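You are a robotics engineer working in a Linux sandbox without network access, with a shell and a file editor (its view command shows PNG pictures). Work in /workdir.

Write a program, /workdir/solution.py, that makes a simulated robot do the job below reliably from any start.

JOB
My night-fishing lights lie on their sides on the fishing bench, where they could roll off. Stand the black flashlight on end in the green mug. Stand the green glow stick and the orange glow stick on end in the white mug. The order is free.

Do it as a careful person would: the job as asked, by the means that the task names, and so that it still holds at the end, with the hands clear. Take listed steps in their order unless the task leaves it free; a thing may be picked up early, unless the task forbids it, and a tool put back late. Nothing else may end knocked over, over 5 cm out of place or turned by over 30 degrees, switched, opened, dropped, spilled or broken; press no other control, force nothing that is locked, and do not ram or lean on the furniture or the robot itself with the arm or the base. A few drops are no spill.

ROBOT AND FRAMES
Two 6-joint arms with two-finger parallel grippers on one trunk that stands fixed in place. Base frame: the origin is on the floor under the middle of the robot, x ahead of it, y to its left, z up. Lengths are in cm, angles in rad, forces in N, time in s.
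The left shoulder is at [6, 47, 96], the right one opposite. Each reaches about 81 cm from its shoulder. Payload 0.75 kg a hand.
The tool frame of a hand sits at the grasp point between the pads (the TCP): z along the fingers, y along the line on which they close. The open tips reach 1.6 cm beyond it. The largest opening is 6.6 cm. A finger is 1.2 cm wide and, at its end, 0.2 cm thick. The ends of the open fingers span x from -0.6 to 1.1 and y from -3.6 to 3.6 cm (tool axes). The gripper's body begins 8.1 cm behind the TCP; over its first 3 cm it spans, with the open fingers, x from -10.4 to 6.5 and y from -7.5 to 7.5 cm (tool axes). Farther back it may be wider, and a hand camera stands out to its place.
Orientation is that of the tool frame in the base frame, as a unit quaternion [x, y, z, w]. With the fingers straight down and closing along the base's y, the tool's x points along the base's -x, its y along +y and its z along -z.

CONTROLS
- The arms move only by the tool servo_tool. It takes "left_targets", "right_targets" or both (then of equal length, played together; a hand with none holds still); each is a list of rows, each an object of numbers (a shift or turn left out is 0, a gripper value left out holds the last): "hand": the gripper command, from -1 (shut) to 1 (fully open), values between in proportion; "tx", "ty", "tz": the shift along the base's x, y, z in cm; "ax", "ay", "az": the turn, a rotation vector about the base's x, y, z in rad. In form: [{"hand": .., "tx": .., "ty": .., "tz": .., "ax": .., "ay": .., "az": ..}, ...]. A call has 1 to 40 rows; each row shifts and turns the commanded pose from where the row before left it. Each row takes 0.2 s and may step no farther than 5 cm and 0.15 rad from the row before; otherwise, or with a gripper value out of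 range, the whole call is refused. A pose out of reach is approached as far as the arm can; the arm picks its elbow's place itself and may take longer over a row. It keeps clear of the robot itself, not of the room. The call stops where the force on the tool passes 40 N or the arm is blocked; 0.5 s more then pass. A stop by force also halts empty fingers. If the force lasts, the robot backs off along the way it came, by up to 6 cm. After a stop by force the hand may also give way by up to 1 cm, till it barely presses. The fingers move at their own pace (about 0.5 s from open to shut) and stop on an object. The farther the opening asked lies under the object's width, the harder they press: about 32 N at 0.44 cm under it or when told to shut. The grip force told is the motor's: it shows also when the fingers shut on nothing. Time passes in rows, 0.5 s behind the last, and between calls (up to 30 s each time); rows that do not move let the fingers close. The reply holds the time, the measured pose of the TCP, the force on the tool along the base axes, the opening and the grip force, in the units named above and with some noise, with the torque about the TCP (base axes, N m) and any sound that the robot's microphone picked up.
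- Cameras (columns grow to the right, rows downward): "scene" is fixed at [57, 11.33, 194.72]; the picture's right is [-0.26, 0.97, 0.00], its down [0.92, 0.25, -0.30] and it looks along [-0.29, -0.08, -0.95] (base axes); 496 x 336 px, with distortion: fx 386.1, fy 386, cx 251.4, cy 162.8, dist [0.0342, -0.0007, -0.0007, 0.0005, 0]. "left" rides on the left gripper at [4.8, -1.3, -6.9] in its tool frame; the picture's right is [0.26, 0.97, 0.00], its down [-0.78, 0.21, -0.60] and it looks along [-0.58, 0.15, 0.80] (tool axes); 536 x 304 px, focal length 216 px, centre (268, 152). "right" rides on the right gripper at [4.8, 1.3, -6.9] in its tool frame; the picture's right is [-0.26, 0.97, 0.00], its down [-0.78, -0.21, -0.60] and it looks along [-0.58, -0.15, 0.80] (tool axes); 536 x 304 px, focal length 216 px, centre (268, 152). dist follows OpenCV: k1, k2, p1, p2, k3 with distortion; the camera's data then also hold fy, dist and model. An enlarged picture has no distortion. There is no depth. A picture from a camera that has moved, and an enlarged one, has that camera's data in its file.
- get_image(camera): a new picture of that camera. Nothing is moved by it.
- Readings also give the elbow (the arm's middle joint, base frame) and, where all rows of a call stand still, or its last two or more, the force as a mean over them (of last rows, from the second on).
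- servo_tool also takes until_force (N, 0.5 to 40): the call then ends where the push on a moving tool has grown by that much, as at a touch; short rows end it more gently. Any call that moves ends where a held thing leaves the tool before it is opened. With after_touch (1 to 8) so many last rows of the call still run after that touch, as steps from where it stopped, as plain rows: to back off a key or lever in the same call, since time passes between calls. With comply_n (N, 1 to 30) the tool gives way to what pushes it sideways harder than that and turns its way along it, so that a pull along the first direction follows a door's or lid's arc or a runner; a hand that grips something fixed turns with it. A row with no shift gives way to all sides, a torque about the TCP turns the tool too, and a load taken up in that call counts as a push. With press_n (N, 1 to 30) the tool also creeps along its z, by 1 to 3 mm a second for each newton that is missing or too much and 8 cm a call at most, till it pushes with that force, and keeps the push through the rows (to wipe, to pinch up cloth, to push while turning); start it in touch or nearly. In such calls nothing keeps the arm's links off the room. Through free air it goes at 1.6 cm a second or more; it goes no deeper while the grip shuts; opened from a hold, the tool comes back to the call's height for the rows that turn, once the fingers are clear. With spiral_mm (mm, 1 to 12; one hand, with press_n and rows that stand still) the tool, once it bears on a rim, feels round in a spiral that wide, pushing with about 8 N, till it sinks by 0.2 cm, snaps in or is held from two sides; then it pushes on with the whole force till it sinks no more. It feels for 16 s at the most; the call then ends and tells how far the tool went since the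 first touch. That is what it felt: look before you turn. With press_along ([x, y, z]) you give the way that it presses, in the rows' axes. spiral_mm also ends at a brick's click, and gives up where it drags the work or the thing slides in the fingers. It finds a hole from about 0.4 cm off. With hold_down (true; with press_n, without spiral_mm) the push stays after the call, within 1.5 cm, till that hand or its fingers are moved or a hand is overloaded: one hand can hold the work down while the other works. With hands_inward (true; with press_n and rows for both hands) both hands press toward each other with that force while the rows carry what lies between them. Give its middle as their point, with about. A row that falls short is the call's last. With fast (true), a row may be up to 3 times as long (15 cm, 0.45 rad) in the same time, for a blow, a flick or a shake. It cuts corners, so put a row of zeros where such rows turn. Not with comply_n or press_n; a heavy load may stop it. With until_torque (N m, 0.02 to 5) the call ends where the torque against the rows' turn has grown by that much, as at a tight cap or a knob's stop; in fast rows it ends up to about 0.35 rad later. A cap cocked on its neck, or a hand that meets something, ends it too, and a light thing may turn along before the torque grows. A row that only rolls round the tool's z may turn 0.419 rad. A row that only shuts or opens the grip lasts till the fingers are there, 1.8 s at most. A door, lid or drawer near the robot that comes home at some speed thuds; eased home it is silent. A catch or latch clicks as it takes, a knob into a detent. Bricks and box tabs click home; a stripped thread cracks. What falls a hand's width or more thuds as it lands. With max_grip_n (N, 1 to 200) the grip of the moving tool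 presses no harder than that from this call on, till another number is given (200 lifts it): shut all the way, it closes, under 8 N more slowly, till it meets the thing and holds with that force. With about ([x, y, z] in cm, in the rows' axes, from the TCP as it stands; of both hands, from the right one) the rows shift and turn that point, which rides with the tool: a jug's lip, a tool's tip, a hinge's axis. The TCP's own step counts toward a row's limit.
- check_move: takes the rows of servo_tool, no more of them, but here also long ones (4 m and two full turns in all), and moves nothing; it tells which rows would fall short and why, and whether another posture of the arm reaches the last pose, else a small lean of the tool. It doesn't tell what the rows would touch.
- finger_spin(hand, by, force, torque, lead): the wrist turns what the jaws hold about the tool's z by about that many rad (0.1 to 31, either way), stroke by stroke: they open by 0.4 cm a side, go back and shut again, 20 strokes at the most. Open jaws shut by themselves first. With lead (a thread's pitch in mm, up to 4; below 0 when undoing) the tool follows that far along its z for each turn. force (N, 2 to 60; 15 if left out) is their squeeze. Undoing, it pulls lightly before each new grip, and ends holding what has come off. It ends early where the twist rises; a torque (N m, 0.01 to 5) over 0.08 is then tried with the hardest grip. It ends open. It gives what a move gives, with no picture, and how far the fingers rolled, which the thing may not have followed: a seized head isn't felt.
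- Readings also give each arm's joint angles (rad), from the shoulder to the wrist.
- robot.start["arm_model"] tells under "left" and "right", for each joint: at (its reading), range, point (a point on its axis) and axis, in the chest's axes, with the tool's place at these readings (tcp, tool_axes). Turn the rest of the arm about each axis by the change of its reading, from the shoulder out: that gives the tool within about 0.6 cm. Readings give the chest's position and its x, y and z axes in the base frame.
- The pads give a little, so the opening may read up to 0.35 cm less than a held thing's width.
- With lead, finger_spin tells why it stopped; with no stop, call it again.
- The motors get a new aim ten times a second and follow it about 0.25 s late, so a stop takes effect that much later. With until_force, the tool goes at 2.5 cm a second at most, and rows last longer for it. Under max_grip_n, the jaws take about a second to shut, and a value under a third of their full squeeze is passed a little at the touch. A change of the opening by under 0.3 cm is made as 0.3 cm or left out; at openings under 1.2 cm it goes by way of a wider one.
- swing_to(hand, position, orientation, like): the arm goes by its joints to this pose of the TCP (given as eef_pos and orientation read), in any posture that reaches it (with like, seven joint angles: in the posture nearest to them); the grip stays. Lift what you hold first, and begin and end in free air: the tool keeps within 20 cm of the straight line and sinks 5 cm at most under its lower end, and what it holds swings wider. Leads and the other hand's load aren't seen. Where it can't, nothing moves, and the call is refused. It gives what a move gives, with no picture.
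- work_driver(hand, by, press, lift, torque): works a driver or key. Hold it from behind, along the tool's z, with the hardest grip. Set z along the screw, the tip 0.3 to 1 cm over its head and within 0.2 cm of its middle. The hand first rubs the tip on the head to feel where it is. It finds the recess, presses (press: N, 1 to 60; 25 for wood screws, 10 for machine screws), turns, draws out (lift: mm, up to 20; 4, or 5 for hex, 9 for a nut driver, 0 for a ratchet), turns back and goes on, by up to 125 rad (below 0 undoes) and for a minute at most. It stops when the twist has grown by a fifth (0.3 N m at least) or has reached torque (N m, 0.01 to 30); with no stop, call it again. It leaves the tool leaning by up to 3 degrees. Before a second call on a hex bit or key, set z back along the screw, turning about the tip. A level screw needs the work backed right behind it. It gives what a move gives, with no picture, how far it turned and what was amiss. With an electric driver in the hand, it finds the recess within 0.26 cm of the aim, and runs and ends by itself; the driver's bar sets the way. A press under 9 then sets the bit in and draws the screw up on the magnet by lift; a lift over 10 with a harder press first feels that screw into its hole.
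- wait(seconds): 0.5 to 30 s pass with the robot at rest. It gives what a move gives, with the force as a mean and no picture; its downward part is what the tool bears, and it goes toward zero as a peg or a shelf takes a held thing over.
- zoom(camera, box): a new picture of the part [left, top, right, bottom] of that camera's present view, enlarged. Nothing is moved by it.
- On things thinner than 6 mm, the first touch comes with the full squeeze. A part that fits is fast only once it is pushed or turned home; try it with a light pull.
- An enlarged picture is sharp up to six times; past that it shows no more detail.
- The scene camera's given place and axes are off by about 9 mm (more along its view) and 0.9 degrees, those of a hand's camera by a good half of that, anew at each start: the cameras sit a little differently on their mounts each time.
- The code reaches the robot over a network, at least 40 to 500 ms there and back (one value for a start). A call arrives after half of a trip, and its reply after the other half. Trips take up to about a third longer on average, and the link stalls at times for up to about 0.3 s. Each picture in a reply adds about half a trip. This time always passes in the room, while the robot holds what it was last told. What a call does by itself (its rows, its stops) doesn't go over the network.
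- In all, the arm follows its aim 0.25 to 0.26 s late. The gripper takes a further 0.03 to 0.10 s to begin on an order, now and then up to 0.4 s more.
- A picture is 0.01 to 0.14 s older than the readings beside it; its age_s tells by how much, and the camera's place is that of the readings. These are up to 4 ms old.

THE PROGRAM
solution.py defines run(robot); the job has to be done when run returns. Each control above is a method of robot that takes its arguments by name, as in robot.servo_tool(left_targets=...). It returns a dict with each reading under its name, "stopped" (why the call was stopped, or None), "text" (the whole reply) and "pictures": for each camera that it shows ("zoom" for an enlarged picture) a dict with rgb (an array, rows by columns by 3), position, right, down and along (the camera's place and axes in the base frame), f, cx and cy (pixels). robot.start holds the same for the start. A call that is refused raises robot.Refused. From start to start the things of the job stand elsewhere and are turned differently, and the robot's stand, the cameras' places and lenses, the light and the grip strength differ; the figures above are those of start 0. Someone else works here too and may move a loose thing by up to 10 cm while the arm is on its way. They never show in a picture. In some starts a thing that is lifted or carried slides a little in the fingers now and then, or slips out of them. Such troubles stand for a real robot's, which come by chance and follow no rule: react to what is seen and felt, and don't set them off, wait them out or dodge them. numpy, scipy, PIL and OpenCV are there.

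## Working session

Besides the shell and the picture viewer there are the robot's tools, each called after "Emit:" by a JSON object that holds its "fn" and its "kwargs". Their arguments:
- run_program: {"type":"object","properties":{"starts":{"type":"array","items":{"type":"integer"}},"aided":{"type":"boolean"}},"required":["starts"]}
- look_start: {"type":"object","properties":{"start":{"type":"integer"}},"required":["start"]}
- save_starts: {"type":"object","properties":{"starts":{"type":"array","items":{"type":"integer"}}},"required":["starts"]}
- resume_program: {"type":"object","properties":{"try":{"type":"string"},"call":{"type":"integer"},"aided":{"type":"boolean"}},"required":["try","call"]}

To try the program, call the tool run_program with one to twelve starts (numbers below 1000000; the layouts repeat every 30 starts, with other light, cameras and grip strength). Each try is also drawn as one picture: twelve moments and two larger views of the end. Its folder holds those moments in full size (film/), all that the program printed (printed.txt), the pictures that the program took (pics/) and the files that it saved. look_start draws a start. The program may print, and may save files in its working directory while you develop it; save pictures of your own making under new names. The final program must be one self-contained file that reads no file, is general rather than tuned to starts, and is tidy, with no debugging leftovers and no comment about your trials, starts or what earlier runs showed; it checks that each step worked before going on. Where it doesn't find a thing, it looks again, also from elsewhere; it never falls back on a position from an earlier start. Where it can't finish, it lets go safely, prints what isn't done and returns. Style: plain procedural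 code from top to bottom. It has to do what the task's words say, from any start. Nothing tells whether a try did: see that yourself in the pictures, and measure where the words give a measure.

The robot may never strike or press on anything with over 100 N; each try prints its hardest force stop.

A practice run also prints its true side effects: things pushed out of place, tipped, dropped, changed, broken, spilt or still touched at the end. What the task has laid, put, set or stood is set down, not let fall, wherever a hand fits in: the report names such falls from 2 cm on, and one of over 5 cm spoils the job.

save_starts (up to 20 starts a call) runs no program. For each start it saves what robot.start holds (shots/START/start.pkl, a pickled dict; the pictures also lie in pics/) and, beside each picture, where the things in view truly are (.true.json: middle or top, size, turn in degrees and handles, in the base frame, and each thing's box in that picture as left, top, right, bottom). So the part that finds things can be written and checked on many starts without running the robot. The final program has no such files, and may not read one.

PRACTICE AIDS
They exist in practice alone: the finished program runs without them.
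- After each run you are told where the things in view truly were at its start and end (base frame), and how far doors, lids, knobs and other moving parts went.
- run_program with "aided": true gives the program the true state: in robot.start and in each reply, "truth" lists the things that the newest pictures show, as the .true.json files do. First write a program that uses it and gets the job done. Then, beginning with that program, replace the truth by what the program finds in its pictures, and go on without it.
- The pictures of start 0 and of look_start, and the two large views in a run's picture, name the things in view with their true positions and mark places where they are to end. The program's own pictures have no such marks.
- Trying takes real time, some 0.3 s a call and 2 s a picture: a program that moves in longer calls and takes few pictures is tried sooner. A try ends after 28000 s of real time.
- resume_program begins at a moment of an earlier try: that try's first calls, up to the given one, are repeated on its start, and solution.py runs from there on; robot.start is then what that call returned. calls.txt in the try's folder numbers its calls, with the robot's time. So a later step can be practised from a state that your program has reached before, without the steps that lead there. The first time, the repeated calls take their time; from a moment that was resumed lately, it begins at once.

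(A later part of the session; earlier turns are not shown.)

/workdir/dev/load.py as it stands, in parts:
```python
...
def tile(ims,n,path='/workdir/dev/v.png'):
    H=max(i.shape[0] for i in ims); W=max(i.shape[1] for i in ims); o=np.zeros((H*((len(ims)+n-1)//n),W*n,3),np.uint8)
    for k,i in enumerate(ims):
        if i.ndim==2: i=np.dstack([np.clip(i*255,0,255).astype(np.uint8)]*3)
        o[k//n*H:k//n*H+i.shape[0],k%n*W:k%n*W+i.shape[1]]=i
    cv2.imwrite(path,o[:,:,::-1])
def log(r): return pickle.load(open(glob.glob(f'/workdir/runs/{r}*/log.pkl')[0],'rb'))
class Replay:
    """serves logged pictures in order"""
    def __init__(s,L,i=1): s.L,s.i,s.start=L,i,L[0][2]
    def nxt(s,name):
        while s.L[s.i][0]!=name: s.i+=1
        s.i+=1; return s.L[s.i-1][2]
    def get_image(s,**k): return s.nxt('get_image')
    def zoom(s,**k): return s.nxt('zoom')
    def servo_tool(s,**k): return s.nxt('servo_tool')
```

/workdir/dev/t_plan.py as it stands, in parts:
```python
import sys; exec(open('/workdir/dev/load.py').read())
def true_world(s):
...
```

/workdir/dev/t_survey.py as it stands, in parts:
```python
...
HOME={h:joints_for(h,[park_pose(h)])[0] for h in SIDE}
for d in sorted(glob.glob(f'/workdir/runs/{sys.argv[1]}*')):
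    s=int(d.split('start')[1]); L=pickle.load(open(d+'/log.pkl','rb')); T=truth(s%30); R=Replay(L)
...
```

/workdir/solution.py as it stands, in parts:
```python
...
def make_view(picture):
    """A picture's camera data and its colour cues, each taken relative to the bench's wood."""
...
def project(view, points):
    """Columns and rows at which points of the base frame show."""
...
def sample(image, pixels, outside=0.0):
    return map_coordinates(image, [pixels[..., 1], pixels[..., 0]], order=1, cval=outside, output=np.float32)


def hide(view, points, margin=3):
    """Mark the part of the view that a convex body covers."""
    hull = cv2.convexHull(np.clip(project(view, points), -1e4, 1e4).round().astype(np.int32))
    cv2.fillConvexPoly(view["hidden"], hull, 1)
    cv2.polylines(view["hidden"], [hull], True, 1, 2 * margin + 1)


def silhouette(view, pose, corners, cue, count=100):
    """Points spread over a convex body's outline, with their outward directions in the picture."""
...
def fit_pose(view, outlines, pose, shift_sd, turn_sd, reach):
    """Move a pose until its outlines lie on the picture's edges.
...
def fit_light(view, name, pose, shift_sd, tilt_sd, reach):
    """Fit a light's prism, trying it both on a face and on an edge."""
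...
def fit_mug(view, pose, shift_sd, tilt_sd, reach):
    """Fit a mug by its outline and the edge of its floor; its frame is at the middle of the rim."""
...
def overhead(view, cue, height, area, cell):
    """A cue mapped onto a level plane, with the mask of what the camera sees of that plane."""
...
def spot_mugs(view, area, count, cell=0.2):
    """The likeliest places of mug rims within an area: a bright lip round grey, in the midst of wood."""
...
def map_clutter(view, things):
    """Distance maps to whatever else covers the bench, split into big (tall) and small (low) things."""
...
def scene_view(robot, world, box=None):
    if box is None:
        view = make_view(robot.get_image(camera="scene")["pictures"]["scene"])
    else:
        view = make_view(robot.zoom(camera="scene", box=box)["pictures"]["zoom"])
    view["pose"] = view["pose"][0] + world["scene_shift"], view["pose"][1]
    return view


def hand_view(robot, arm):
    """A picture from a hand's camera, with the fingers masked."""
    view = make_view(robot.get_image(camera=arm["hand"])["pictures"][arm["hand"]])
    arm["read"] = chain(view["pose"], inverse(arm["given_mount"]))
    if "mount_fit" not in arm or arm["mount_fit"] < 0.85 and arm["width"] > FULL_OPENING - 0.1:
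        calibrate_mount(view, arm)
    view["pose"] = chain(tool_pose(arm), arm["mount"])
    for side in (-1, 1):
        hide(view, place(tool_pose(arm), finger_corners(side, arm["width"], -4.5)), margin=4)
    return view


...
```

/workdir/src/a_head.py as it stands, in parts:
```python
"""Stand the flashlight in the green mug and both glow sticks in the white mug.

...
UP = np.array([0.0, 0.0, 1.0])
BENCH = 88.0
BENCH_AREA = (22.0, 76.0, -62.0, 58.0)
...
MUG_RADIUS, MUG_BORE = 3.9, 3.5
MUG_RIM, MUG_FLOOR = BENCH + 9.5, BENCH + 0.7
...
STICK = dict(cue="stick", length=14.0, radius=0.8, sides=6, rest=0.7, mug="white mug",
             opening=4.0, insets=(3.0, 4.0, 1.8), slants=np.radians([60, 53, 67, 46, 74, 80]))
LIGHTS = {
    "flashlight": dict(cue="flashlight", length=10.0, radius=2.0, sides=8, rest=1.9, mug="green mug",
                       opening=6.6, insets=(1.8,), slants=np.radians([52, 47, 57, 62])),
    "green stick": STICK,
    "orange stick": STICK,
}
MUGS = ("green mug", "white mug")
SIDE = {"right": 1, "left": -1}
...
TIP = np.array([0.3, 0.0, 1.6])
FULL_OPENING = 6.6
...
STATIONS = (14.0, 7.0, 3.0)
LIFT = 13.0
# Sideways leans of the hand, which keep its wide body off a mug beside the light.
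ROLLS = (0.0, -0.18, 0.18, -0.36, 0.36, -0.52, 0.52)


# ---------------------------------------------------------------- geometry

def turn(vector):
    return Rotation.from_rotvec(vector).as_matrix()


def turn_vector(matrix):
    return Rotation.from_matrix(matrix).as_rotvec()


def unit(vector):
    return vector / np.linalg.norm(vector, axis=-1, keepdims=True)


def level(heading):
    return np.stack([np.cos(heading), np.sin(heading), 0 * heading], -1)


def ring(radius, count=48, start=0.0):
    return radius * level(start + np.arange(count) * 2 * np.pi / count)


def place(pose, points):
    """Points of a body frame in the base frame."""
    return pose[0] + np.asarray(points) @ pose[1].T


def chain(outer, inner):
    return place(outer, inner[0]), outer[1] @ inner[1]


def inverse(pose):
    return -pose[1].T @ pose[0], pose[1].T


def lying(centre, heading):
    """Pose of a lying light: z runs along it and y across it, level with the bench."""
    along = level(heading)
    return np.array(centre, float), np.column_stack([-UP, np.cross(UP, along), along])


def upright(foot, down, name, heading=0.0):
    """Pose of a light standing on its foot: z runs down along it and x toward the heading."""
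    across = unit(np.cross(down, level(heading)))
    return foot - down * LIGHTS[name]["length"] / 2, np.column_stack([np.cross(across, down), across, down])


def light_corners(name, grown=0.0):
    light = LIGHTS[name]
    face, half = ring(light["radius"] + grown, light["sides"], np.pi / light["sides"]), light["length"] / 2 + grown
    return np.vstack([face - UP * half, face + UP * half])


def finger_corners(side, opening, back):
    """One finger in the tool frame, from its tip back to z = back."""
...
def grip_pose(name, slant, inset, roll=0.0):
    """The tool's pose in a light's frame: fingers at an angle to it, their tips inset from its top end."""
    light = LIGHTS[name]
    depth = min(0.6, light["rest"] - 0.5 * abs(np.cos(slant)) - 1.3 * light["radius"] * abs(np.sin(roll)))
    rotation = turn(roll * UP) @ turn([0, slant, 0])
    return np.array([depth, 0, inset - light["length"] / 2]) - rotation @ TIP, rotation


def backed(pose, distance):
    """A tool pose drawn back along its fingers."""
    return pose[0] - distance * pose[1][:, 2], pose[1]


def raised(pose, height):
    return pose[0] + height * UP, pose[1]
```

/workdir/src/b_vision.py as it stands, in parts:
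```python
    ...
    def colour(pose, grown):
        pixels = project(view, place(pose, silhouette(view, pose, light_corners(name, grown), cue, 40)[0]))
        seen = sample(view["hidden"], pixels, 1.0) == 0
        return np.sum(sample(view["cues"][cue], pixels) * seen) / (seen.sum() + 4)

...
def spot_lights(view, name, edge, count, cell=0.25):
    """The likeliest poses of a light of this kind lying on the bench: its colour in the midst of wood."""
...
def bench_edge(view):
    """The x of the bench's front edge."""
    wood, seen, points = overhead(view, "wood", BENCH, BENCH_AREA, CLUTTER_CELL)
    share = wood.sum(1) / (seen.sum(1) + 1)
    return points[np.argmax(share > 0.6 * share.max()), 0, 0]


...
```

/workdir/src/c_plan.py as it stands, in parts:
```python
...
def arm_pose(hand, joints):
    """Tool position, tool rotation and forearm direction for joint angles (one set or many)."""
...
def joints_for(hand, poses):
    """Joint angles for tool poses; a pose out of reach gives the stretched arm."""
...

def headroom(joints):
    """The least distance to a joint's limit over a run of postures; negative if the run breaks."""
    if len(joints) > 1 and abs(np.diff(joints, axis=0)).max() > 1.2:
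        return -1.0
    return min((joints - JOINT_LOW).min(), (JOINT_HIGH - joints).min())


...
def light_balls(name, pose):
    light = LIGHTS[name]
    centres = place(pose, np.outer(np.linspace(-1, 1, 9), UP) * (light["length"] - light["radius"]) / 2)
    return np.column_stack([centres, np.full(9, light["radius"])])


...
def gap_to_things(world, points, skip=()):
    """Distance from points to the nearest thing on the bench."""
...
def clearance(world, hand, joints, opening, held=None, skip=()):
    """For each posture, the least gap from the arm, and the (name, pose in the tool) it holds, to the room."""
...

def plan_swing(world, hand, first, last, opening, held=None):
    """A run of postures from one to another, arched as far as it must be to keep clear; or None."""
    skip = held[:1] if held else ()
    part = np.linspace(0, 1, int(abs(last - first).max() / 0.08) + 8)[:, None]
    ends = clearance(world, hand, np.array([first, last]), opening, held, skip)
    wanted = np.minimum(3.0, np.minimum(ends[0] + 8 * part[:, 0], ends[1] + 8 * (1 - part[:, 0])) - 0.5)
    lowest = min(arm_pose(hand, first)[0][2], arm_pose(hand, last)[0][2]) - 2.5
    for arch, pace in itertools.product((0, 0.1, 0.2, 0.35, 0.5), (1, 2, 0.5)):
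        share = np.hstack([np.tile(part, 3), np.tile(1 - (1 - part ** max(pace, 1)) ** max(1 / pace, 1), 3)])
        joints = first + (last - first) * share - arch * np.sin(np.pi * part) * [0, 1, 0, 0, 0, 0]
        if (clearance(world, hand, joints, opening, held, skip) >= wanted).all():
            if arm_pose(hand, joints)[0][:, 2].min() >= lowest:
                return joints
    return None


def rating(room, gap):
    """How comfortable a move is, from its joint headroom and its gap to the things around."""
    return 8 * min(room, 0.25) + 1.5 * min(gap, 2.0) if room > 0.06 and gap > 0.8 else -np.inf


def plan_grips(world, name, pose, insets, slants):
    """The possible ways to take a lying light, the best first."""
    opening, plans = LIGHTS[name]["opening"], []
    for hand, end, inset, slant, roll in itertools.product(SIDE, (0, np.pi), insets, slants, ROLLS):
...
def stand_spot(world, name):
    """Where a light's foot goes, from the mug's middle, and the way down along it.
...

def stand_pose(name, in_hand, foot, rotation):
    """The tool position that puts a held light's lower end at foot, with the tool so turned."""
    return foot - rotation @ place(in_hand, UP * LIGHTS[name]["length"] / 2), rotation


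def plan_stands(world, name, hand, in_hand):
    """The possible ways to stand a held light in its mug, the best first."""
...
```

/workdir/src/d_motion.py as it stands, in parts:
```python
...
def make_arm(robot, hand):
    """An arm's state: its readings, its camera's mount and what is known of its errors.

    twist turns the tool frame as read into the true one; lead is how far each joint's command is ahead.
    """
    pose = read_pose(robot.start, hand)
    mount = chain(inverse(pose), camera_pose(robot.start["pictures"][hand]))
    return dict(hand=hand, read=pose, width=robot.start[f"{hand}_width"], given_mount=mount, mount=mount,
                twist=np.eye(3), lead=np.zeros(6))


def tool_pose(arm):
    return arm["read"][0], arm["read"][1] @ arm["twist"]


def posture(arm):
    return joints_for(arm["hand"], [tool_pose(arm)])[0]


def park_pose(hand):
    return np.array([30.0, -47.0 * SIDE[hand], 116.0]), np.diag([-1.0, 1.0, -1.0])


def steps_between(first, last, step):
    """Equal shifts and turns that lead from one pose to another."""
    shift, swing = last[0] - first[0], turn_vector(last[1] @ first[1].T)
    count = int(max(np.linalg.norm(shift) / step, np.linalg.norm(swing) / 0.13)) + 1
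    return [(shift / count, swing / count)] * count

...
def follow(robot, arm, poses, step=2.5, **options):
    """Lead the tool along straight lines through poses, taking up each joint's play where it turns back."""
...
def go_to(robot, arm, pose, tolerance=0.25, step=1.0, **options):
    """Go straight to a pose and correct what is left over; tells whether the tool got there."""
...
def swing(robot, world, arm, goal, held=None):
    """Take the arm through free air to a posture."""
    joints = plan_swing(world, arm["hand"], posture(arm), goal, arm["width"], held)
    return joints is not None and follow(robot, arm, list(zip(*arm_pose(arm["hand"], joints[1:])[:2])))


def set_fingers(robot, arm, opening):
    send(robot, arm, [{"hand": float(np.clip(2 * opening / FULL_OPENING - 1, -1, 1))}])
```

```bash
cd /workdir; cat > src/e_survey.py <<'E'

# ---------------------------------------------------------------- finding the things

def scene_view(robot, world, box=None):
    if box is None:
        view = make_view(robot.get_image(camera="scene")["pictures"]["scene"])
    else:
        view = make_view(robot.zoom(camera="scene", box=box)["pictures"]["zoom"])
    view["pose"] = view["pose"][0] + world["scene_shift"], view["pose"][1]
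    return view


def enlarge(robot, world, view, point):
    size = np.array(view["hidden"].shape[::-1])
    middle = np.clip(project(view, point), size / 8, size * 7 / 8)
    return scene_view(robot, world, np.r_[middle - size / 8, middle + size / 8].round().astype(int).tolist())


def hand_view(robot, arm):
    """A picture from a hand's camera, with the fingers masked."""
    view = make_view(robot.get_image(camera=arm["hand"])["pictures"][arm["hand"]])
    arm["read"] = chain(view["pose"], inverse(arm["given_mount"]))
    if arm["mount_fit"] < 0.85 and arm["width"] > FULL_OPENING - 0.1:
        calibrate_mount(view, arm)
    view["pose"] = chain(tool_pose(arm), arm["mount"])
    for side in (-1, 1):
        hide(view, place(tool_pose(arm), finger_corners(side, arm["width"], -4.5)), margin=4)
    return view


def calibrate_mount(view, arm):
    """Find how the camera truly sits on the hand from where the open fingers show."""
    def outlines(at):
        parts = [silhouette(view, at, finger_corners(side, arm["width"], -2.5), "flashlight", 120) for side in (-1, 1)]
        return [(points[points[:, 2] > -2.2], outward[points[:, 2] > -2.2], cue) for points, outward, cue in parts]

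    tool, _, quality = fit_pose(view, outlines, arm["read"], 0.6, 0.01, 28)
    if quality > arm["mount_fit"]:
        arm.update(mount=chain(inverse(tool), view["pose"]), mount_fit=quality)


def around(point, reach):
    return point[0] - reach, point[0] + reach, point[1] - reach, point[1] + reach


def inspect_mug(robot, world, view, mug):
    """Enlarge a mug; gives its pose, with x toward its handle, and how green it is."""
    close = enlarge(robot, world, view, mug[0] - 3 * UP)
    centre = fit_mug(close, mug, [1, 1, 0.03], 0.01, 6)[0][0]
    green, _, points = overhead(close, "green", MUG_RIM - 2, around(centre, 8), 0.2)
    hide(close, centre + np.vstack([ring(MUG_RADIUS), ring(MUG_RADIUS) - UP * (MUG_RIM - BENCH)]))
    headings = np.arange(72) * np.pi / 36
    pixels = project(close, centre - 1.5 * UP + np.arange(4.5, 7.4, 0.2)[:, None, None] * level(headings))
    seen = sample(close["hidden"], pixels, 1.0) == 0
    cover = (sample(close["cues"]["cool"], pixels) * seen).sum(0) / (seen.sum(0) + 1)
    score = sum(weight * np.roll(cover, by) for by, weight in ((-5, -1), (-1, 0.5), (0, 1), (1, 0.5), (5, -1)))
    greenness = green[np.linalg.norm((points - centre)[..., :2], axis=2) < 8].mean()
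    return (centre, turn(headings[np.argmax(score)] * UP)), greenness


def find_mugs(robot, world, view):
    """Find both mugs in the scene camera's view and tell them apart; tells whether both were there."""
    fits = [fit_mug(view, pose, [1, 1, 0.03], 0.01, 3) for pose in spot_mugs(view, BENCH_AREA, 4)]
    fits = sorted(fits, key=lambda fit: -fit[2])[:2]
    if len(fits) < 2:
        return False
    mugs = sorted((inspect_mug(robot, world, view, fit[0]) for fit in fits), key=lambda mug: -mug[1])
    for name, (pose, _) in zip(MUGS, mugs):
        if name in world["things"]:
            carry_along(world, name, pose[0])
        world["things"][name] = pose
    return True


def carry_along(world, mug, centre):
    """Note a mug's new place, and that of the lights in it."""
    shift = centre - world["things"][mug][0]
    for name in [mug] + [name for name in world["standing"] if LIGHTS[name]["mug"] == mug]:
        world["things"][name] = world["things"][name][0] + shift, world["things"][name][1]


def name_light(view, pose, cue):
    """Which light a fitted one is, by its colour."""
    if cue == "flashlight":
        return cue
    pixels = project(view, place(pose, np.linspace(-0.8, 0.8, 12)[:, None, None] * light_corners("green stick")))
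    return max(("green stick", "orange stick"), key=lambda name: sample(view["cues"][name], pixels).sum())


def find_lying(robot, world, view):
    """Find the lights that lie on the bench, confirming each in an enlarged picture."""
    edge, found = bench_edge(view), {}
    for names in (["flashlight"], ["green stick", "orange stick"]):
        for guess in spot_lights(view, names[0], edge, len(names) + 1):
            guess, _, quality = fit_light(view, names[0], [guess], [1, 1, 0.03], 0.03, 3)
            if quality > 0.35 and not set(names) <= set(found):
                close = enlarge(robot, world, view, guess[0])
                pose, _, quality = fit_light(close, names[0], [guess], [0.6, 0.6, 0.03], 0.03, 7)
                if quality > 0.5 and all(np.linalg.norm(pose[0] - mug[0] + 9 * UP) > MUG_RADIUS
                                         for mug in map(world["things"].get, MUGS)):
                    found.setdefault(name_light(close, pose, LIGHTS[names[0]]["cue"]), laid_level(pose))
    return found


def laid_level(pose, about=0.0):
    """A fitted light turned level about a point of its axis."""
    heading = np.arctan2(pose[1][1, 2], pose[1][0, 2])
    return lying(place(pose, about * UP) - about * level(heading), heading)


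def survey(robot, world):
    """Map the bench from the scene camera; tells whether the mugs were found."""
    view = scene_view(robot, world)
    if not find_mugs(robot, world, view):
        return False
    found = find_lying(robot, world, view)
    world["standing"] = [name for name in world["standing"] if name not in found]
    world["things"] = {name: world["things"][name] for name in [*MUGS, *world["standing"]]} | found
    world["clutter"] = map_clutter(view, world["things"])
    return True


def locate_mug(arm, view, world, name, reach):
    """Find a mug in a hand's view, within reach of where it was; gives its pose or None.

    As the mug stands upright, its seeming tilt is the hand's error, and is taken out.
    """
    centre = world["things"][name][0]
    other = world["things"][MUGS[1 - MUGS.index(name)]][0]
    fits = [fit_mug(view, (centre, np.eye(3)), [1, 1, 0.6], 0.05, 16)]
    if fits[0][2] < 0.7:
        fits += [fit_mug(view, pose, [1, 1, 0.6], 0.05, 10) for pose in spot_mugs(view, around(centre, reach), 3)]
    fits = [fit for fit in fits if fit[1] > 0.2 and fit[2] > 0.45 and np.linalg.norm(fit[0][0] - other) > 6]
    if not fits:
        return None
    mug = max(fits, key=lambda fit: fit[1] + fit[2])[0]
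    fix, (position, rotation) = turn(np.cross(mug[1][:, 2], UP)), tool_pose(arm)
    arm["twist"] = arm["read"][1].T @ fix @ rotation
    view["pose"] = chain(tool_pose(arm), arm["mount"])
    return position + fix @ (mug[0] - position)


def look_down_on(robot, world, arm, point):
    """Take a hand's picture from above a point, or give None where the hand can't get."""
    above = np.array([min(point[0] - 5, 46), point[1], MUG_RIM + 12]), park_pose(arm["hand"])[1]
    goal = joints_for(arm["hand"], [above])
    return hand_view(robot, arm) if headroom(goal) > 0 and swing(robot, world, arm, goal[0]) else None


def nearer_arm(arms, point):
    return arms["left" if point[1] > 0 else "right"]


def calibrate_scene(robot, world, arms):
    """Look at a mug with a hand, and shift the scene camera and its map so that both agree."""
    for name in MUGS:
        arm = nearer_arm(arms, world["things"][name][0])
        view = look_down_on(robot, world, arm, world["things"][name][0])
        centre = None if view is None else locate_mug(arm, view, world, name, 12)
        park(robot, world, arm)
        if centre is not None and np.linalg.norm(centre - world["things"][name][0]) < 6:
            shift = (centre - world["things"][name][0]) * [1, 1, 0]
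            world["scene_shift"] = world["scene_shift"] + shift
            world["things"] = {thing: (pose[0] + shift, pose[1]) for thing, pose in world["things"].items()}
            clutter = world["clutter"]
            clutter.update(eye=clutter["eye"] + shift, origin=clutter["origin"] + shift, edge=clutter["edge"] + shift[0])
            return True
    return False


def note_if_standing(view, world, name):
    """Look for a light in its mug in a hand's view, and note how it stands there."""
    light, centre = LIGHTS[name], world["things"][LIGHTS[name]["mug"]][0]
    spots = np.vstack([np.zeros((1, 3)), ring(0.5, 6), ring(1, 12)]) * (MUG_BORE - light["radius"])
    depth = UP * (MUG_RIM - MUG_FLOOR)
    guesses = [upright(centre - depth + foot, unit(foot - top - depth), name) for foot in spots for top in spots]
    pose, share, quality = fit_light(view, name, guesses, [0.7, 0.7, 0.4], 0.1, 12, cue=name)
    middle = place(pose, UP * (pose[0][2] - MUG_RIM + 4))
    if share > 0.2 and quality > 0.35 and np.linalg.norm((middle - centre)[:2]) < MUG_BORE and pose[1][2, 2] < -0.8:
        world["things"][name] = pose
        world["standing"].append(name)
    return name in world["standing"]


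def search_by_hand(robot, world, arms, name):
    """Look with the hands for a light that the scene camera doesn't show: in its mug, then along the bench."""
    mug, edge = LIGHTS[name]["mug"], world["clutter"]["edge"]
    points = [world["things"][mug][0]] + [np.array([edge + 8, y, BENCH]) for y in (-35, -15, 12, 30)]
    for index, point in enumerate(points):
        arm = nearer_arm(arms, point)
        view = look_down_on(robot, world, arm, point)
        if view is not None and index == 0:
            centre = locate_mug(arm, view, world, mug, 8)
            if centre is not None:
                carry_along(world, mug, centre)
                note_if_standing(view, world, name)
        for guess in spot_lights(view, name, edge, 3) if view is not None else ():
            pose, share, quality = fit_light(view, name, [guess], [1, 1, 0.5], 0.06, 8)
            if share > 0.5 and quality > 0.6 and name_light(view, pose, LIGHTS[name]["cue"]) == name:
                pose = laid_level(pose)
                world["things"].setdefault(name, (pose[0] * [1, 1, 0] + UP * guess[0][2], pose[1]))
        park(robot, world, arm)
        if name in world["things"]:
            world["clutter"] = map_clutter(scene_view(robot, world), world["things"])
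            return
E
cat > src/f_job.py <<'E'

# ---------------------------------------------------------------- the job

def is_holding(arm, name):
    return abs(arm["width"] - (1.85 * LIGHTS[name]["radius"] - 0.1)) < 0.55


def see_lying(robot, arm, plan, light, reach):
    """Find the light ahead of the fingers, within reach of where it was; gives its pose or None."""
    name, steps = plan["name"], np.linspace(-reach, reach, 7)
    guesses = [(place(light, [0, across, along]), turn(angle * UP) @ light[1])
               for across in steps for along in steps[1::2] for angle in (-0.12, 0, 0.12)]
    pose, share, quality = fit_light(hand_view(robot, arm), name, guesses, [1, 1, 0.3 + 0.2 * reach], 0.05, 14)
    pose = laid_level(pose, plan["hold"][1] - LIGHTS[name]["length"] / 2)
    moved = np.linalg.norm(chain(pose, plan["grip"])[0] - chain(light, plan["grip"])[0])
    return pose if share > 0.3 and quality > 0.5 and moved < reach + 0.8 else None


def take(robot, world, arm, plan):
    """Grip a lying light and lift it; tells whether it is in the hand."""
    name, light = plan["name"], plan["light"]
    set_fingers(robot, arm, LIGHTS[name]["opening"])
    if not swing(robot, world, arm, plan["start"]):
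        return False
    for back, reach in zip(STATIONS[1:] + (0.7,), (2.5, 1.5, 1.0)):
        light = see_lying(robot, arm, plan, light, reach)
        if light is None:
            print(f"The {name} is not where it was.")
            return False
        tool = chain(light, plan["grip"])
        if not go_to(robot, arm, backed(tool, back), 0.15 + 0.05 * back):
            print(f"The hand was held up on its way to the {name}.")
            return False
    follow(robot, arm, [raised(tool, -0.15)], 0.5)
    set_fingers(robot, arm, 0)
    if not is_holding(arm, name):
        print(f"The fingers missed the {name}.")
        return False
    follow(robot, arm, [(tool[0] + 0.15 * plan["lift"], tool[1]), (tool[0] + plan["lift"], tool[1])], 1.5)
    return is_holding(arm, name)


def see_held(view, arm, name, in_hand):
    """Find how a light sits in the fingers, and mask it in the view; gives its pose in the tool frame."""
    pivot = place(inverse(in_hand), TIP) * UP
    guesses = [chain(in_hand, chain((pivot, turn([0, angle, 0])), (np.array([across, 0, along]) - pivot, np.eye(3))))
               for angle in np.linspace(-0.45, 0.45, 11) for along in (-1.2, 0, 1.2) for across in (-0.5, 0, 0.5)]
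    pose, _, quality = fit_light(dict(view, pose=arm["mount"]), name, guesses, [0.6, 0.15, 0.6], [0.03, 0.1], 14)
    if quality > 0.4:
        across = unit(np.cross(pose[1][:, 2], in_hand[1][:, 0]))
        in_hand = pose[0], np.column_stack([np.cross(across, pose[1][:, 2]), across, pose[1][:, 2]])
    hide(view, place(chain(tool_pose(arm), in_hand), light_corners(name, 0.15)))
    return in_hand


def release_pose(world, arm, name, in_hand):
    """The tool pose, nearest to its present heading, that stands the held light in its mug.

    It is raised as far as is needed for the opening fingers to stay off the rim.
    """
    offset, down = stand_spot(world, name)
    centre = world["things"][LIGHTS[name]["mug"]][0]
    facing = chain(tool_pose(arm), in_hand)[1][:, 0]
    light = upright(centre + offset - UP * (MUG_RIM - MUG_FLOOR), down, name, np.arctan2(facing[1], facing[0]))
    tool = chain(light, inverse(in_hand))
    fingers = np.vstack([finger_corners(side, arm["width"] + RELEASE, back)
                         for side in (-1, 1) for back in np.arange(-4, 1.6, 0.2)])
    fingers = place(tool, fingers) - centre
    over_rim = fingers[np.hypot(fingers[:, 0], fingers[:, 1]) > MUG_BORE - 0.3]
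    return raised(tool, max(0.0, 0.1 - over_rim[:, 2].min()))


def stand(robot, world, arm, name, in_hand):
    """Carry the held light to its mug and stand it in there; tells whether it was seen standing."""
    mug, heights = LIGHTS[name]["mug"], []
    for _ in range(12):
        if not heights:
            plans = plan_stands(world, name, arm["hand"], in_hand, posture(arm))
            if not any(swing(robot, world, arm, plan["start"], (name, in_hand)) for plan in plans[:4]
                       if is_holding(arm, name)):
                return False
            heights = list(HEIGHTS)
        view = hand_view(robot, arm)
        in_hand = see_held(view, arm, name, in_hand)
        centre = locate_mug(arm, view, world, mug, 14)
        if centre is None and heights[0] == HEIGHTS[0]:
            centre = seek_mug(robot, world, arm, name, in_hand)
        if centre is not None:
            carry_along(world, mug, centre)
        elif heights[0] > 0:
            print(f"The {mug} is not to be seen.")
            return False
        tool = release_pose(world, arm, name, in_hand)
        foot, goal = (place(chain(pose, in_hand), UP * LIGHTS[name]["length"] / 2) for pose in (tool_pose(arm), tool))
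        astray = np.linalg.norm((foot - goal)[:2])
        if astray > 3.5 or np.linalg.norm(turn_vector(tool[1] @ tool_pose(arm)[1].T)) > 0.3:
            follow(robot, arm, [raised(tool_pose(arm), max(0.0, MUG_RIM + 3 - foot[2]))])
            heights = []
            continue
        height = foot[2] - goal[2] if astray > 0.9 and heights[0] < HEIGHTS[0] else heights.pop(0)
        arrived = go_to(robot, arm, raised(tool, max(height, 0.6)))
        if not is_holding(arm, name):
            return False
        if not arrived:
            print(f"The {name} was held up on its way into the {mug}.")
            follow(robot, arm, [raised(tool_pose(arm), MUG_RIM + 3 - foot[2] + 3)])
            heights = []
        elif not heights:
            follow(robot, arm, [tool], 0.4)
            let_go(robot, arm)
            view = hand_view(robot, arm)
            return note_if_standing(view, world, name)
    return False


def seek_mug(robot, world, arm, name, in_hand):
    """Look for a mug that has been moved, from higher up and from several sides."""
    start = tool_pose(arm)
    for shift in ([0, 0, 6], [-7, 0, 6], [0, 8, 6], [0, -8, 6]):
        goal = joints_for(arm["hand"], [(start[0] + shift, start[1])])
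        if headroom(goal) > 0 and swing(robot, world, arm, goal[0], (name, in_hand)):
            view = hand_view(robot, arm)
            see_held(view, arm, name, in_hand)
            centre = locate_mug(arm, view, world, LIGHTS[name]["mug"], 16)
            if centre is not None:
                return centre
    return None


def let_go(robot, arm):
    """Open the fingers a little and draw them back from what they held."""
    set_fingers(robot, arm, arm["width"] + RELEASE)
    follow(robot, arm, [backed(tool_pose(arm), 5)], 0.8)
    set_fingers(robot, arm, FULL_OPENING)


def lay_down(robot, world, arm, name, in_hand):
    """Lay the held light on the bench, where it is easy to take up again."""
    for tool in plan_lays(world, name, arm["hand"], in_hand):
        if swing(robot, world, arm, joints_for(arm["hand"], [raised(tool, LIFT)])[0], (name, in_hand)):
            go_to(robot, arm, raised(tool, 1.0))
            follow(robot, arm, [raised(tool, -0.3)], 0.4)
            let_go(robot, arm)
            return


def withdraw(robot, world, arm):
    """Bring an empty hand back from wherever it stopped."""
    if tool_pose(arm)[0][2] < MUG_RIM:
        set_fingers(robot, arm, max(arm["width"], STICK["opening"]))
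        follow(robot, arm, [backed(tool_pose(arm), (MUG_RIM + 2 - tool_pose(arm)[0][2]) / -tool_pose(arm)[1][2, 2])], 1.5)
    park(robot, world, arm)


def run(robot):
    arms = {hand: make_arm(robot, hand) for hand in SIDE}
    world = dict(things={}, standing=[], scene_shift=np.zeros(3))
    for hand, arm in arms.items():
        calibrate_mount(make_view(robot.start["pictures"][hand]), arm)
        follow(robot, arm, [park_pose(hand)], 4)
    calibrated, searched = False, []
    for _ in range(ROUNDS):
        if not survey(robot, world):
            continue
        calibrated = calibrated or calibrate_scene(robot, world, arms)
        for name in LIGHTS:
            if name not in world["things"] and searched.count(name) < 3:
                searched.append(name)
                search_by_hand(robot, world, arms, name)
        plan = plan_next(world)
        if plan is None:
            break
        name, arm, in_hand = plan["name"], arms[plan["hand"]], inverse(plan["grip"])
        if take(robot, world, arm, plan):
            del world["things"][name]
            if not (plan["direct"] and stand(robot, world, arm, name, in_hand)) and is_holding(arm, name):
                lay_down(robot, world, arm, name, in_hand)
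        withdraw(robot, world, arm)
    for name, light in LIGHTS.items():
        if name in world["standing"]:
            print(f"The {name} stands in the {light['mug']}.")
        else:
            print(f"Not done: the {name} does not stand in the {light['mug']}.")
E
python - <<'E'
a=open('src/a_head.py').read()
a=a.replace("LIFT = 13.0\n","""LIFT = 13.0
# Heights over its final place at which a held light stops while the hand looks again.
HEIGHTS = (10.0, 6.0, 0.0)
# How much the fingers open to let go, and how often the bench is looked over and a light tried.
RELEASE, ROUNDS = 1.1, 14
""")
open('src/a_head.py','w').write(a)
d=open('src/d_motion.py').read()
d=d.replace("given_mount=mount, mount=mount,\n                twist","given_mount=mount, mount=mount,\n                mount_fit=0.5, twist")
d+='''

def park(robot, world, arm):
    """Take an empty hand to its place out of the scene camera's view, by way of a rise if need be."""
    goal = joints_for(arm["hand"], [park_pose(arm["hand"])])[0]
    if not swing(robot, world, arm, goal):
        follow(robot, arm, [raised(backed(tool_pose(arm), 3), 8)])
        if not swing(robot, world, arm, goal):
            joints = np.linspace(posture(arm), goal, 30)
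            follow(robot, arm, list(zip(*arm_pose(arm["hand"], joints[1:])[:2])), 1.5, until_force=25)
    arm["twist"] = np.eye(3)
'''
open('src/d_motion.py','w').write(d)
c=open('src/c_plan.py').read()
old=c[c.index('def plan_swing'):c.index('def rating')]
new='''def plan_swing(world, hand, first, last, opening, held=None):
    """A run of postures from one to another, arched as far as it must be to keep clear; or None.

    What is held is kept on a straight line where that can be done, and so over the bench.
    """
    skip, middle = (held[:1], held[1][0]) if held else ((), np.zeros(3))
    part = np.linspace(0, 1, int(abs(last - first).max() / 0.08) + 8)[:, None]
    ends = clearance(world, hand, np.array([first, last]), opening, held, skip)
    wanted = np.minimum(2.5, np.minimum(ends[0] + 8 * part[:, 0], ends[1] + 8 * (1 - part[:, 0])) - 0.5)
    for straight, arch, pace in itertools.product((True, False) if held else (False,), (0, 3, 6, 10, 15), (1, 2, 0.5)):
        share = np.hstack([np.tile(part, 3), np.tile(1 - (1 - part ** max(pace, 1)) ** max(1 / pace, 1), 3)])
        position, tool, _ = arm_pose(hand, first + (last - first) * share)
        line = position + tool @ middle
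        line = line[0] + part * (line[-1] - line[0]) if straight else line
        position = line - tool @ middle + arch * np.sin(np.pi * part) ** 0.7 * UP
        joints = joints_for(hand, list(zip(position, tool)))
        if (headroom(joints) > min(0.0, headroom(joints[:1]), headroom(joints[-1:])) - 0.05
                and abs(np.diff(joints, axis=0)).max() < 0.3 and position[:, 2].min() > position[[0, -1], 2].min() - 2.5
                and (clearance(world, hand, joints, opening, held, skip) >= wanted).all()):
            return joints
    return None


'''
c=c.replace(old,new).replace("np.sin(np.pi * part) ** 0.7","abs(np.sin(np.pi * part)) ** 0.7")
old=c[c.index('def stand_pose'):]
new='''def plan_stands(world, name, hand, in_hand, posture):
    """The postures from which a held light can be lowered into its mug, the best first."""
    mug, width, plans = LIGHTS[name]["mug"], 2 * LIGHTS[name]["radius"] + 1, []
    offset, down = stand_spot(world, name)
    foot = world["things"][mug][0] + offset - UP * (MUG_RIM - MUG_FLOOR)
    for heading, hover in itertools.product(np.arange(-2.6, 2.61, 0.13), (12.0, 17.0)):
        tool = chain(upright(foot, down, name, heading), inverse(in_hand))
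        way_in = joints_for(hand, [raised(tool, height) for height in (hover, 8, 4, 0)] + [backed(tool, 5)])
        if headroom(way_in) > 0.06:
            gap = clearance(world, hand, way_in, width, skip=[name, mug]).min() + 0.3
            score = rating(headroom(way_in) - 0.08, gap) - 0.05 * hover - 0.25 * abs(way_in[0] - posture).max()
            if score > -np.inf and clearance(world, hand, way_in[:1], width, (name, in_hand), [name])[0] > 1.8:
                plans.append(dict(start=way_in[0], score=score))
    return sorted(plans, key=lambda plan: -plan["score"])


def plan_direct(world, name):
    """The best way to take a lying light from where it is straight to its mug, or None."""
    light = LIGHTS[name]
    for grip in plan_grips(world, name, world["things"][name], light["insets"], light["slants"])[:8]:
        hand, held = grip["hand"], (name, inverse(grip["grip"]))
        if plan_swing(world, hand, park_posture(hand), grip["start"], light["opening"]) is not None:
            for stand in plan_stands(world, name, hand, held[1], grip["lifted"])[:4]:
                if plan_swing(world, hand, grip["lifted"], stand["start"], 2 * light["radius"], held) is not None:
                    return dict(grip, direct=True)
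    return None


def plan_lays(world, name, hand, in_hand):
    """Tool poses, one after another, that lay a held light where it can well be taken by its end."""
    light, edge = LIGHTS[name], world["clutter"]["edge"]
    spots = [lying([x, y, BENCH + light["rest"]], heading) for x in np.arange(edge + 5, 58, 3)
             for y in np.arange(-42, 42, 3) for heading in np.arange(-2.4, 2.41, 0.4)]
    axes = np.array([light_balls(name, spot)[:, :3] for spot in spots])
    free = np.minimum(gap_to_things(world, axes, [name]) - light["radius"], axes[..., 0] - edge).min(1)
    for index in np.argsort(-free)[:np.sum(free > 2.5)]:
        tool, next_tool = (chain(spots[index], grip) for grip in
                           (inverse(in_hand), grip_pose(name, light["slants"][0], light["insets"][0])))
        ways = [joints_for(hand, [backed(pose, STATIONS[0]), backed(pose, 6), pose, raised(pose, 6), raised(pose, LIFT)])
                for pose in (tool, next_tool)]
        if all(headroom(way) > 0.15 and clearance(world, hand, way, light["opening"], skip=[name]).min() > 1.3
               for way in ways):
            yield tool


def plan_relay(world, name):
    """A way to take a light that can't go straight to its mug, so as to lay it somewhere better; or None."""
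    light = LIGHTS[name]
    insets = tuple(light["length"] * share for share in (0.5, 0.35, 0.2))
    for grip in plan_grips(world, name, world["things"][name], insets, np.radians([90, 75, 105, 60]))[:5]:
        if (plan_swing(world, grip["hand"], park_posture(grip["hand"]), grip["start"], light["opening"]) is not None
                and next(plan_lays(world, name, grip["hand"], inverse(grip["grip"])), None) is not None):
            return dict(grip, direct=False)
    return None


def plan_next(world):
    """The plan for the light that is easiest to take now, or None."""
    names = [name for name in LIGHTS if name in world["things"] and name not in world["standing"]]
    for planner in (plan_direct, plan_relay):
        plans = [plan for plan in (planner(world, name) for name in names) if plan]
        if plans:
            return max(plans, key=lambda plan: plan["score"])
    return None
'''
c=c.replace(old,new)
c=c.replace('''def headroom(''','''def park_pose(hand):
    return np.array([30.0, -47.0 * SIDE[hand], 116.0]), np.diag([-1.0, 1.0, -1.0])


def park_posture(hand):
    return joints_for(hand, [park_pose(hand)])[0]


def headroom(''')
open('src/c_plan.py','w').write(c)
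d=open('src/d_motion.py').read()
d=d.replace('''def park_pose(hand):
    return np.array([30.0, -47.0 * SIDE[hand], 116.0]), np.diag([-1.0, 1.0, -1.0])


''','').replace('''joints_for(arm["hand"], [park_pose(arm["hand"])])[0]''','''park_posture(arm["hand"])''')
open('src/d_motion.py','w').write(d)
E
cat > dev/wrap.py <<'E'

# ======== dev logger
import pickle, time as _time, sys as _sys
np.set_printoptions(precision=2, suppress=True, linewidth=200)
_run, _LOG, _FITS, _OUT = run, [], [], open("dev.txt", "w")
def _p(*a): print(*a, file=_OUT, flush=True)
def print(*a, **k):
    import builtins
    builtins.print(*a, **k)
    if "file" not in k: builtins.print("!!", *a, file=_OUT, flush=True)
class _R:
    def __init__(s, robot): s.r, s.start, s.Refused = robot, robot.start, robot.Refused
    def __getattr__(s, name):
        def call(**k):
            out = getattr(s.r, name)(**k); _LOG.append((name, k, out))
            if out.get("stopped"): print("   STOPPED", len(_LOG) - 1, out["stopped"])
            return out
        return call
def _watch(name, show):
    f = globals()[name]
    def g(*a, **k):
        r = f(*a, **k); s = show(r, *a, **k)
        if s: _p(f"[{len(_LOG)-1}] {name}:", s)
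        return r
    globals()[name] = g
def _idx(view):
    return [i for i, l in enumerate(_LOG) if any(p["rgb"] is view["rgb"] for p in l[2].get("pictures", {}).values())][-1]
def _fit(r, view, corners, tag):
    _FITS.append((_idx(view), tag, project(view, place(r[0], corners)), r[1:], np.packbits(view["hidden"])))
    return None if view["f"] > 300 else f"{tag} {r[0][0]} z{r[0][1][:,2]} q {r[1]:.2f} {r[2]:.2f}"
_watch("fit_light", lambda r, view, name, *a, **k: _fit(r, view, light_corners(name), name))
_watch("fit_mug", lambda r, view, *a, **k: _fit(r, view, np.vstack([ring(MUG_RADIUS), ring(MUG_RADIUS) - 9.5 * UP]), "mug"))
_watch("survey", lambda r, robot, w: str({n: p[0] for n, p in w["things"].items()}).replace("array", "") + str(w["standing"]))
_watch("calibrate_scene", lambda r, robot, w, arms: f"{r} {w['scene_shift']} {[round(a['mount_fit'],2) for a in arms.values()]}")
_watch("locate_mug", lambda r, arm, *a: f"{r} twist {np.degrees(turn_vector(arm['twist']))}")
_watch("plan_next", lambda p, w: p and f"{p['name']} {p['hand']} direct {p['direct']} slant {np.degrees(p['hold'][0]):.0f} inset {p['hold'][1]} roll {p['roll']} gap {p['gap']:.1f} score {p['score']:.1f}")
_watch("go_to", lambda r, robot, arm, pose, *a, **k: f"{r} {pose[0]} err {arm['read'][0]-pose[0]} {np.degrees(np.linalg.norm(turn_vector(tool_pose(arm)[1]@pose[1].T))):.1f}")
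_watch("swing", lambda r, robot, w, arm, *a: f"{r} {arm['read'][0]} q {posture(arm)}")
_watch("set_fingers", lambda r, robot, arm, o: f"{o:.1f} -> {arm['width']} at {arm['read'][0]}")
_watch("see_held", lambda r, view, arm, name, ih: f"tip in light {place(inverse(r), TIP)} slant {np.degrees(np.arccos(r[1][2,2])):.0f}")
_watch("note_if_standing", lambda r, *a: str(r))
def run(robot):
    _LOG.append(("start", {}, robot.start)); t = _time.time()
    try: _run(_R(robot))
    finally:
        pickle.dump(_LOG, open("log.pkl", "wb")); pickle.dump(_FITS, open("fits.pkl", "wb")); _p("real time", round(_time.time() - t), "cpu", round(_time.process_time()))
E
cat > dev/build.sh <<'E'
cd /workdir; if [ "$1" = dev ]; then cat src/*.py dev/wrap.py > solution.py; else cat src/*.py > solution.py; fi; python -m pyflakes solution.py 2>/dev/null; python -m py_compile solution.py
E
cat > dev/show.py <<'E'
"""show.py RUN first last [cols]: pictures of a run with the fits drawn"""
import sys; exec(open('/workdir/dev/load.py').read())
d=glob.glob(f'/workdir/runs/{sys.argv[1]}')[0]; L=pickle.load(open(d+'/log.pkl','rb')); F=pickle.load(open(d+'/fits.pkl','rb'))
a,b=int(sys.argv[2]),int(sys.argv[3]); kinds=sys.argv[4] if len(sys.argv)>4 else 'lr'; ims=[]
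for i,l in enumerate(L):
    for k,p in l[2].get('pictures',{}).items():
        if a<=i<=b and k[0] in kinds and i>0:
            im=p['rgb'].copy(); t=''
            for j,tag,px,q,h in F:
                if j==i:
                    H=np.unpackbits(h)[:im.shape[0]*im.shape[1]].reshape(im.shape[:2]); cv2.drawContours(im,cv2.findContours(H,cv2.RETR_LIST,cv2.CHAIN_APPROX_NONE)[0],-1,(0,120,255),1)
                    cv2.polylines(im,[cv2.convexHull((np.clip(px,-1e4,1e4)*8).astype(np.int32))],True,(255,0,255) if q[1]>.45 else (255,0,0),1,cv2.LINE_AA,3); t+=f' {tag[:3]} {q[0]:.2f}/{q[1]:.2f}'
            cv2.putText(im,f'{i}{t}',(3,14),0,.45,(255,255,255),3); cv2.putText(im,f'{i}{t}',(3,14),0,.45,(0,0,0),1); ims.append(im)
tile(ims,3)
E
sh dev/build.sh dev
cat > dev/t_plan2.py <<'E'
exec(open('/workdir/dev/t_plan.py').read().split("if __name__")[0])
for s in (2,8,15,16,22):
    W,v=true_world(s)
    for n in LIGHTS:
        t=time.time(); p=plan_direct(W,n); t1=time.time(); r=plan_relay(W,n); print(s,n,p and round(p['score'],1),round(t1-t,1),r and (round(r['score'],1),r['hold'],r['roll']),round(time.time()-t1,1))
E
python dev/t_plan2.py
```

```text
2 flashlight 4.8 0.1 (4.4, (np.float64(1.0471975511965976), 5.0), 0.18) 0.3
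2 green stick 4.2 0.2 (5.0, (np.float64(1.5707963267948966), 7.0), 0.0) 0.2
2 orange stick 5.0 0.2 (np.float64(4.2), (np.float64(1.0471975511965976), 4.8999999999999995), 0.0) 0.2
8 flashlight 4.5 0.1 (4.8, (np.float64(1.3089969389957472), 5.0), 0.0) 0.3
8 green stick None 0.2 (np.float64(4.2), (np.float64(1.3089969389957472), 7.0), -0.18) 0.2
8 orange stick 5.0 0.4 (np.float64(4.6), (np.float64(1.5707963267948966), 7.0), 0.18) 0.3
15 flashlight 4.5 0.1 (5.0, (np.float64(1.5707963267948966), 5.0), 0.0) 0.3
15 green stick None 0.3 (5.0, (np.float64(1.5707963267948966), 7.0), 0.0) 0.3
15 orange stick 5.0 0.3 (5.0, (np.float64(1.5707963267948966), 7.0), 0.0) 0.3
16 flashlight 5.0 0.1 (5.0, (np.float64(1.5707963267948966), 5.0), 0.0) 0.4
16 green stick 4.2 0.3 (np.float64(4.8), (np.float64(1.5707963267948966), 7.0), -0.18) 0.3
16 orange stick 3.8 0.2 (5.0, (np.float64(1.5707963267948966), 7.0), 0.0) 0.2
22 flashlight 5.0 0.1 (5.0, (np.float64(1.5707963267948966), 5.0), 0.0) 0.4
22 green stick 4.3 0.2 (np.float64(4.2), (np.float64(1.0471975511965976), 7.0), 0.0) 0.1
22 orange stick 4.1 0.2 (5.0, (np.float64(1.5707963267948966), 7.0), 0.0) 0.3
```

Emit:
{"fn": "run_program", "kwargs": {"starts": [2], "aided": true}}

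```text
start 2: the program ran to its end; ended at 245 s after 148 calls; force stops 0; side effects: none; picture: runs/007_start2/film.png
truly, at the start (base frame, cm): flashlight middle [36.9, -29.2, 90.0], turned 98.0 degrees; mug middle [47.8, -31.8, 92.7], turned 18.0 degrees; glow stick middle [46.0, -16.4, 88.7], turned 36.0 degrees; mug middle [50.8, 4.0, 92.7], turned -64.0 degrees; glow stick middle [54.1, 17.6, 88.7], turned 170.0 degrees; aerator switch middle [49.4, 32.5, 98.5], turned to -0.0 degrees (shut 0.0, open 50.0); minnow pail middle [63.1, 32.0, 96.0], turned -90.0 degrees; morel mushroom middle [47.3, -46.8, 89.3], turned 164.0 degrees; ice maker start button middle [62.1, -26.0, 94.0], slid to -0.0 (shut 0.0, open 0.4); morel mushroom middle [47.2, -51.9, 89.3], turned 172.0 degrees
truly, at the end (base frame, cm): flashlight middle [36.9, -29.2, 90.0], turned 98.0 degrees; mug middle [47.8, -31.8, 92.7], turned 18.0 degrees; glow stick middle [50.6, 5.9, 95.7], turned 128.0 degrees; mug middle [50.7, 4.0, 92.7], turned -62.0 degrees; glow stick middle [47.7, 5.1, 95.7], turned -101.0 degrees; aerator switch middle [49.4, 32.5, 98.5], turned to -0.0 degrees (shut 0.0, open 50.0); morel mushroom middle [47.3, -46.8, 89.3], turned 164.0 degrees; morel mushroom middle [47.2, -51.9, 89.3], turned 172.0 degrees; minnow pail middle [63.1, 32.0, 96.0], turned -90.0 degrees; morel mushroom middle [58.3, -47.2, 89.3], turned -163.0 degrees; morel mushroom middle [58.2, -51.9, 89.3], turned 172.0 degrees; morel mushroom middle [58.2, -42.1, 89.3], turned -176.0 degrees
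truly, parts that move: aerator switch turns from 0 (shut) to 50 (open) degrees: -0 at the start, -0 to -0 on the way, -0 at the end; ice maker start button slides from 0 (shut) to 4 (open) mm: -0 at the start, -0 to -0 on the way, -0 at the end; dehydrator door turns from 0 (shut) to 120 (open) degrees: 0 at the start, 0 to 0 on the way, 0 at the end; ice maker lid turns from 0 (shut) to 100 (open) degrees: -0 at the start, -0 to -0 on the way, -0 at the end; scale hook slides from 0 (shut) to 35 (open) mm: -0 at the start, -0 to -0 on the way, -0 at the end; camp cabinet top drawer slides from 0 (shut) to 392 (open) mm: 0 at the start, 0 to 0 on the way, 0 at the end; camp cabinet third drawer slides from 0 (shut) to 392 (open) mm: 0 at the start, 0 to 0 on the way, 0 at the end
The white mug is not to be seen.
The orange stick is not where it was.
The flashlight stands in the green mug.
The green stick stands in the white mug.
The orange stick stands in the white mug.
```

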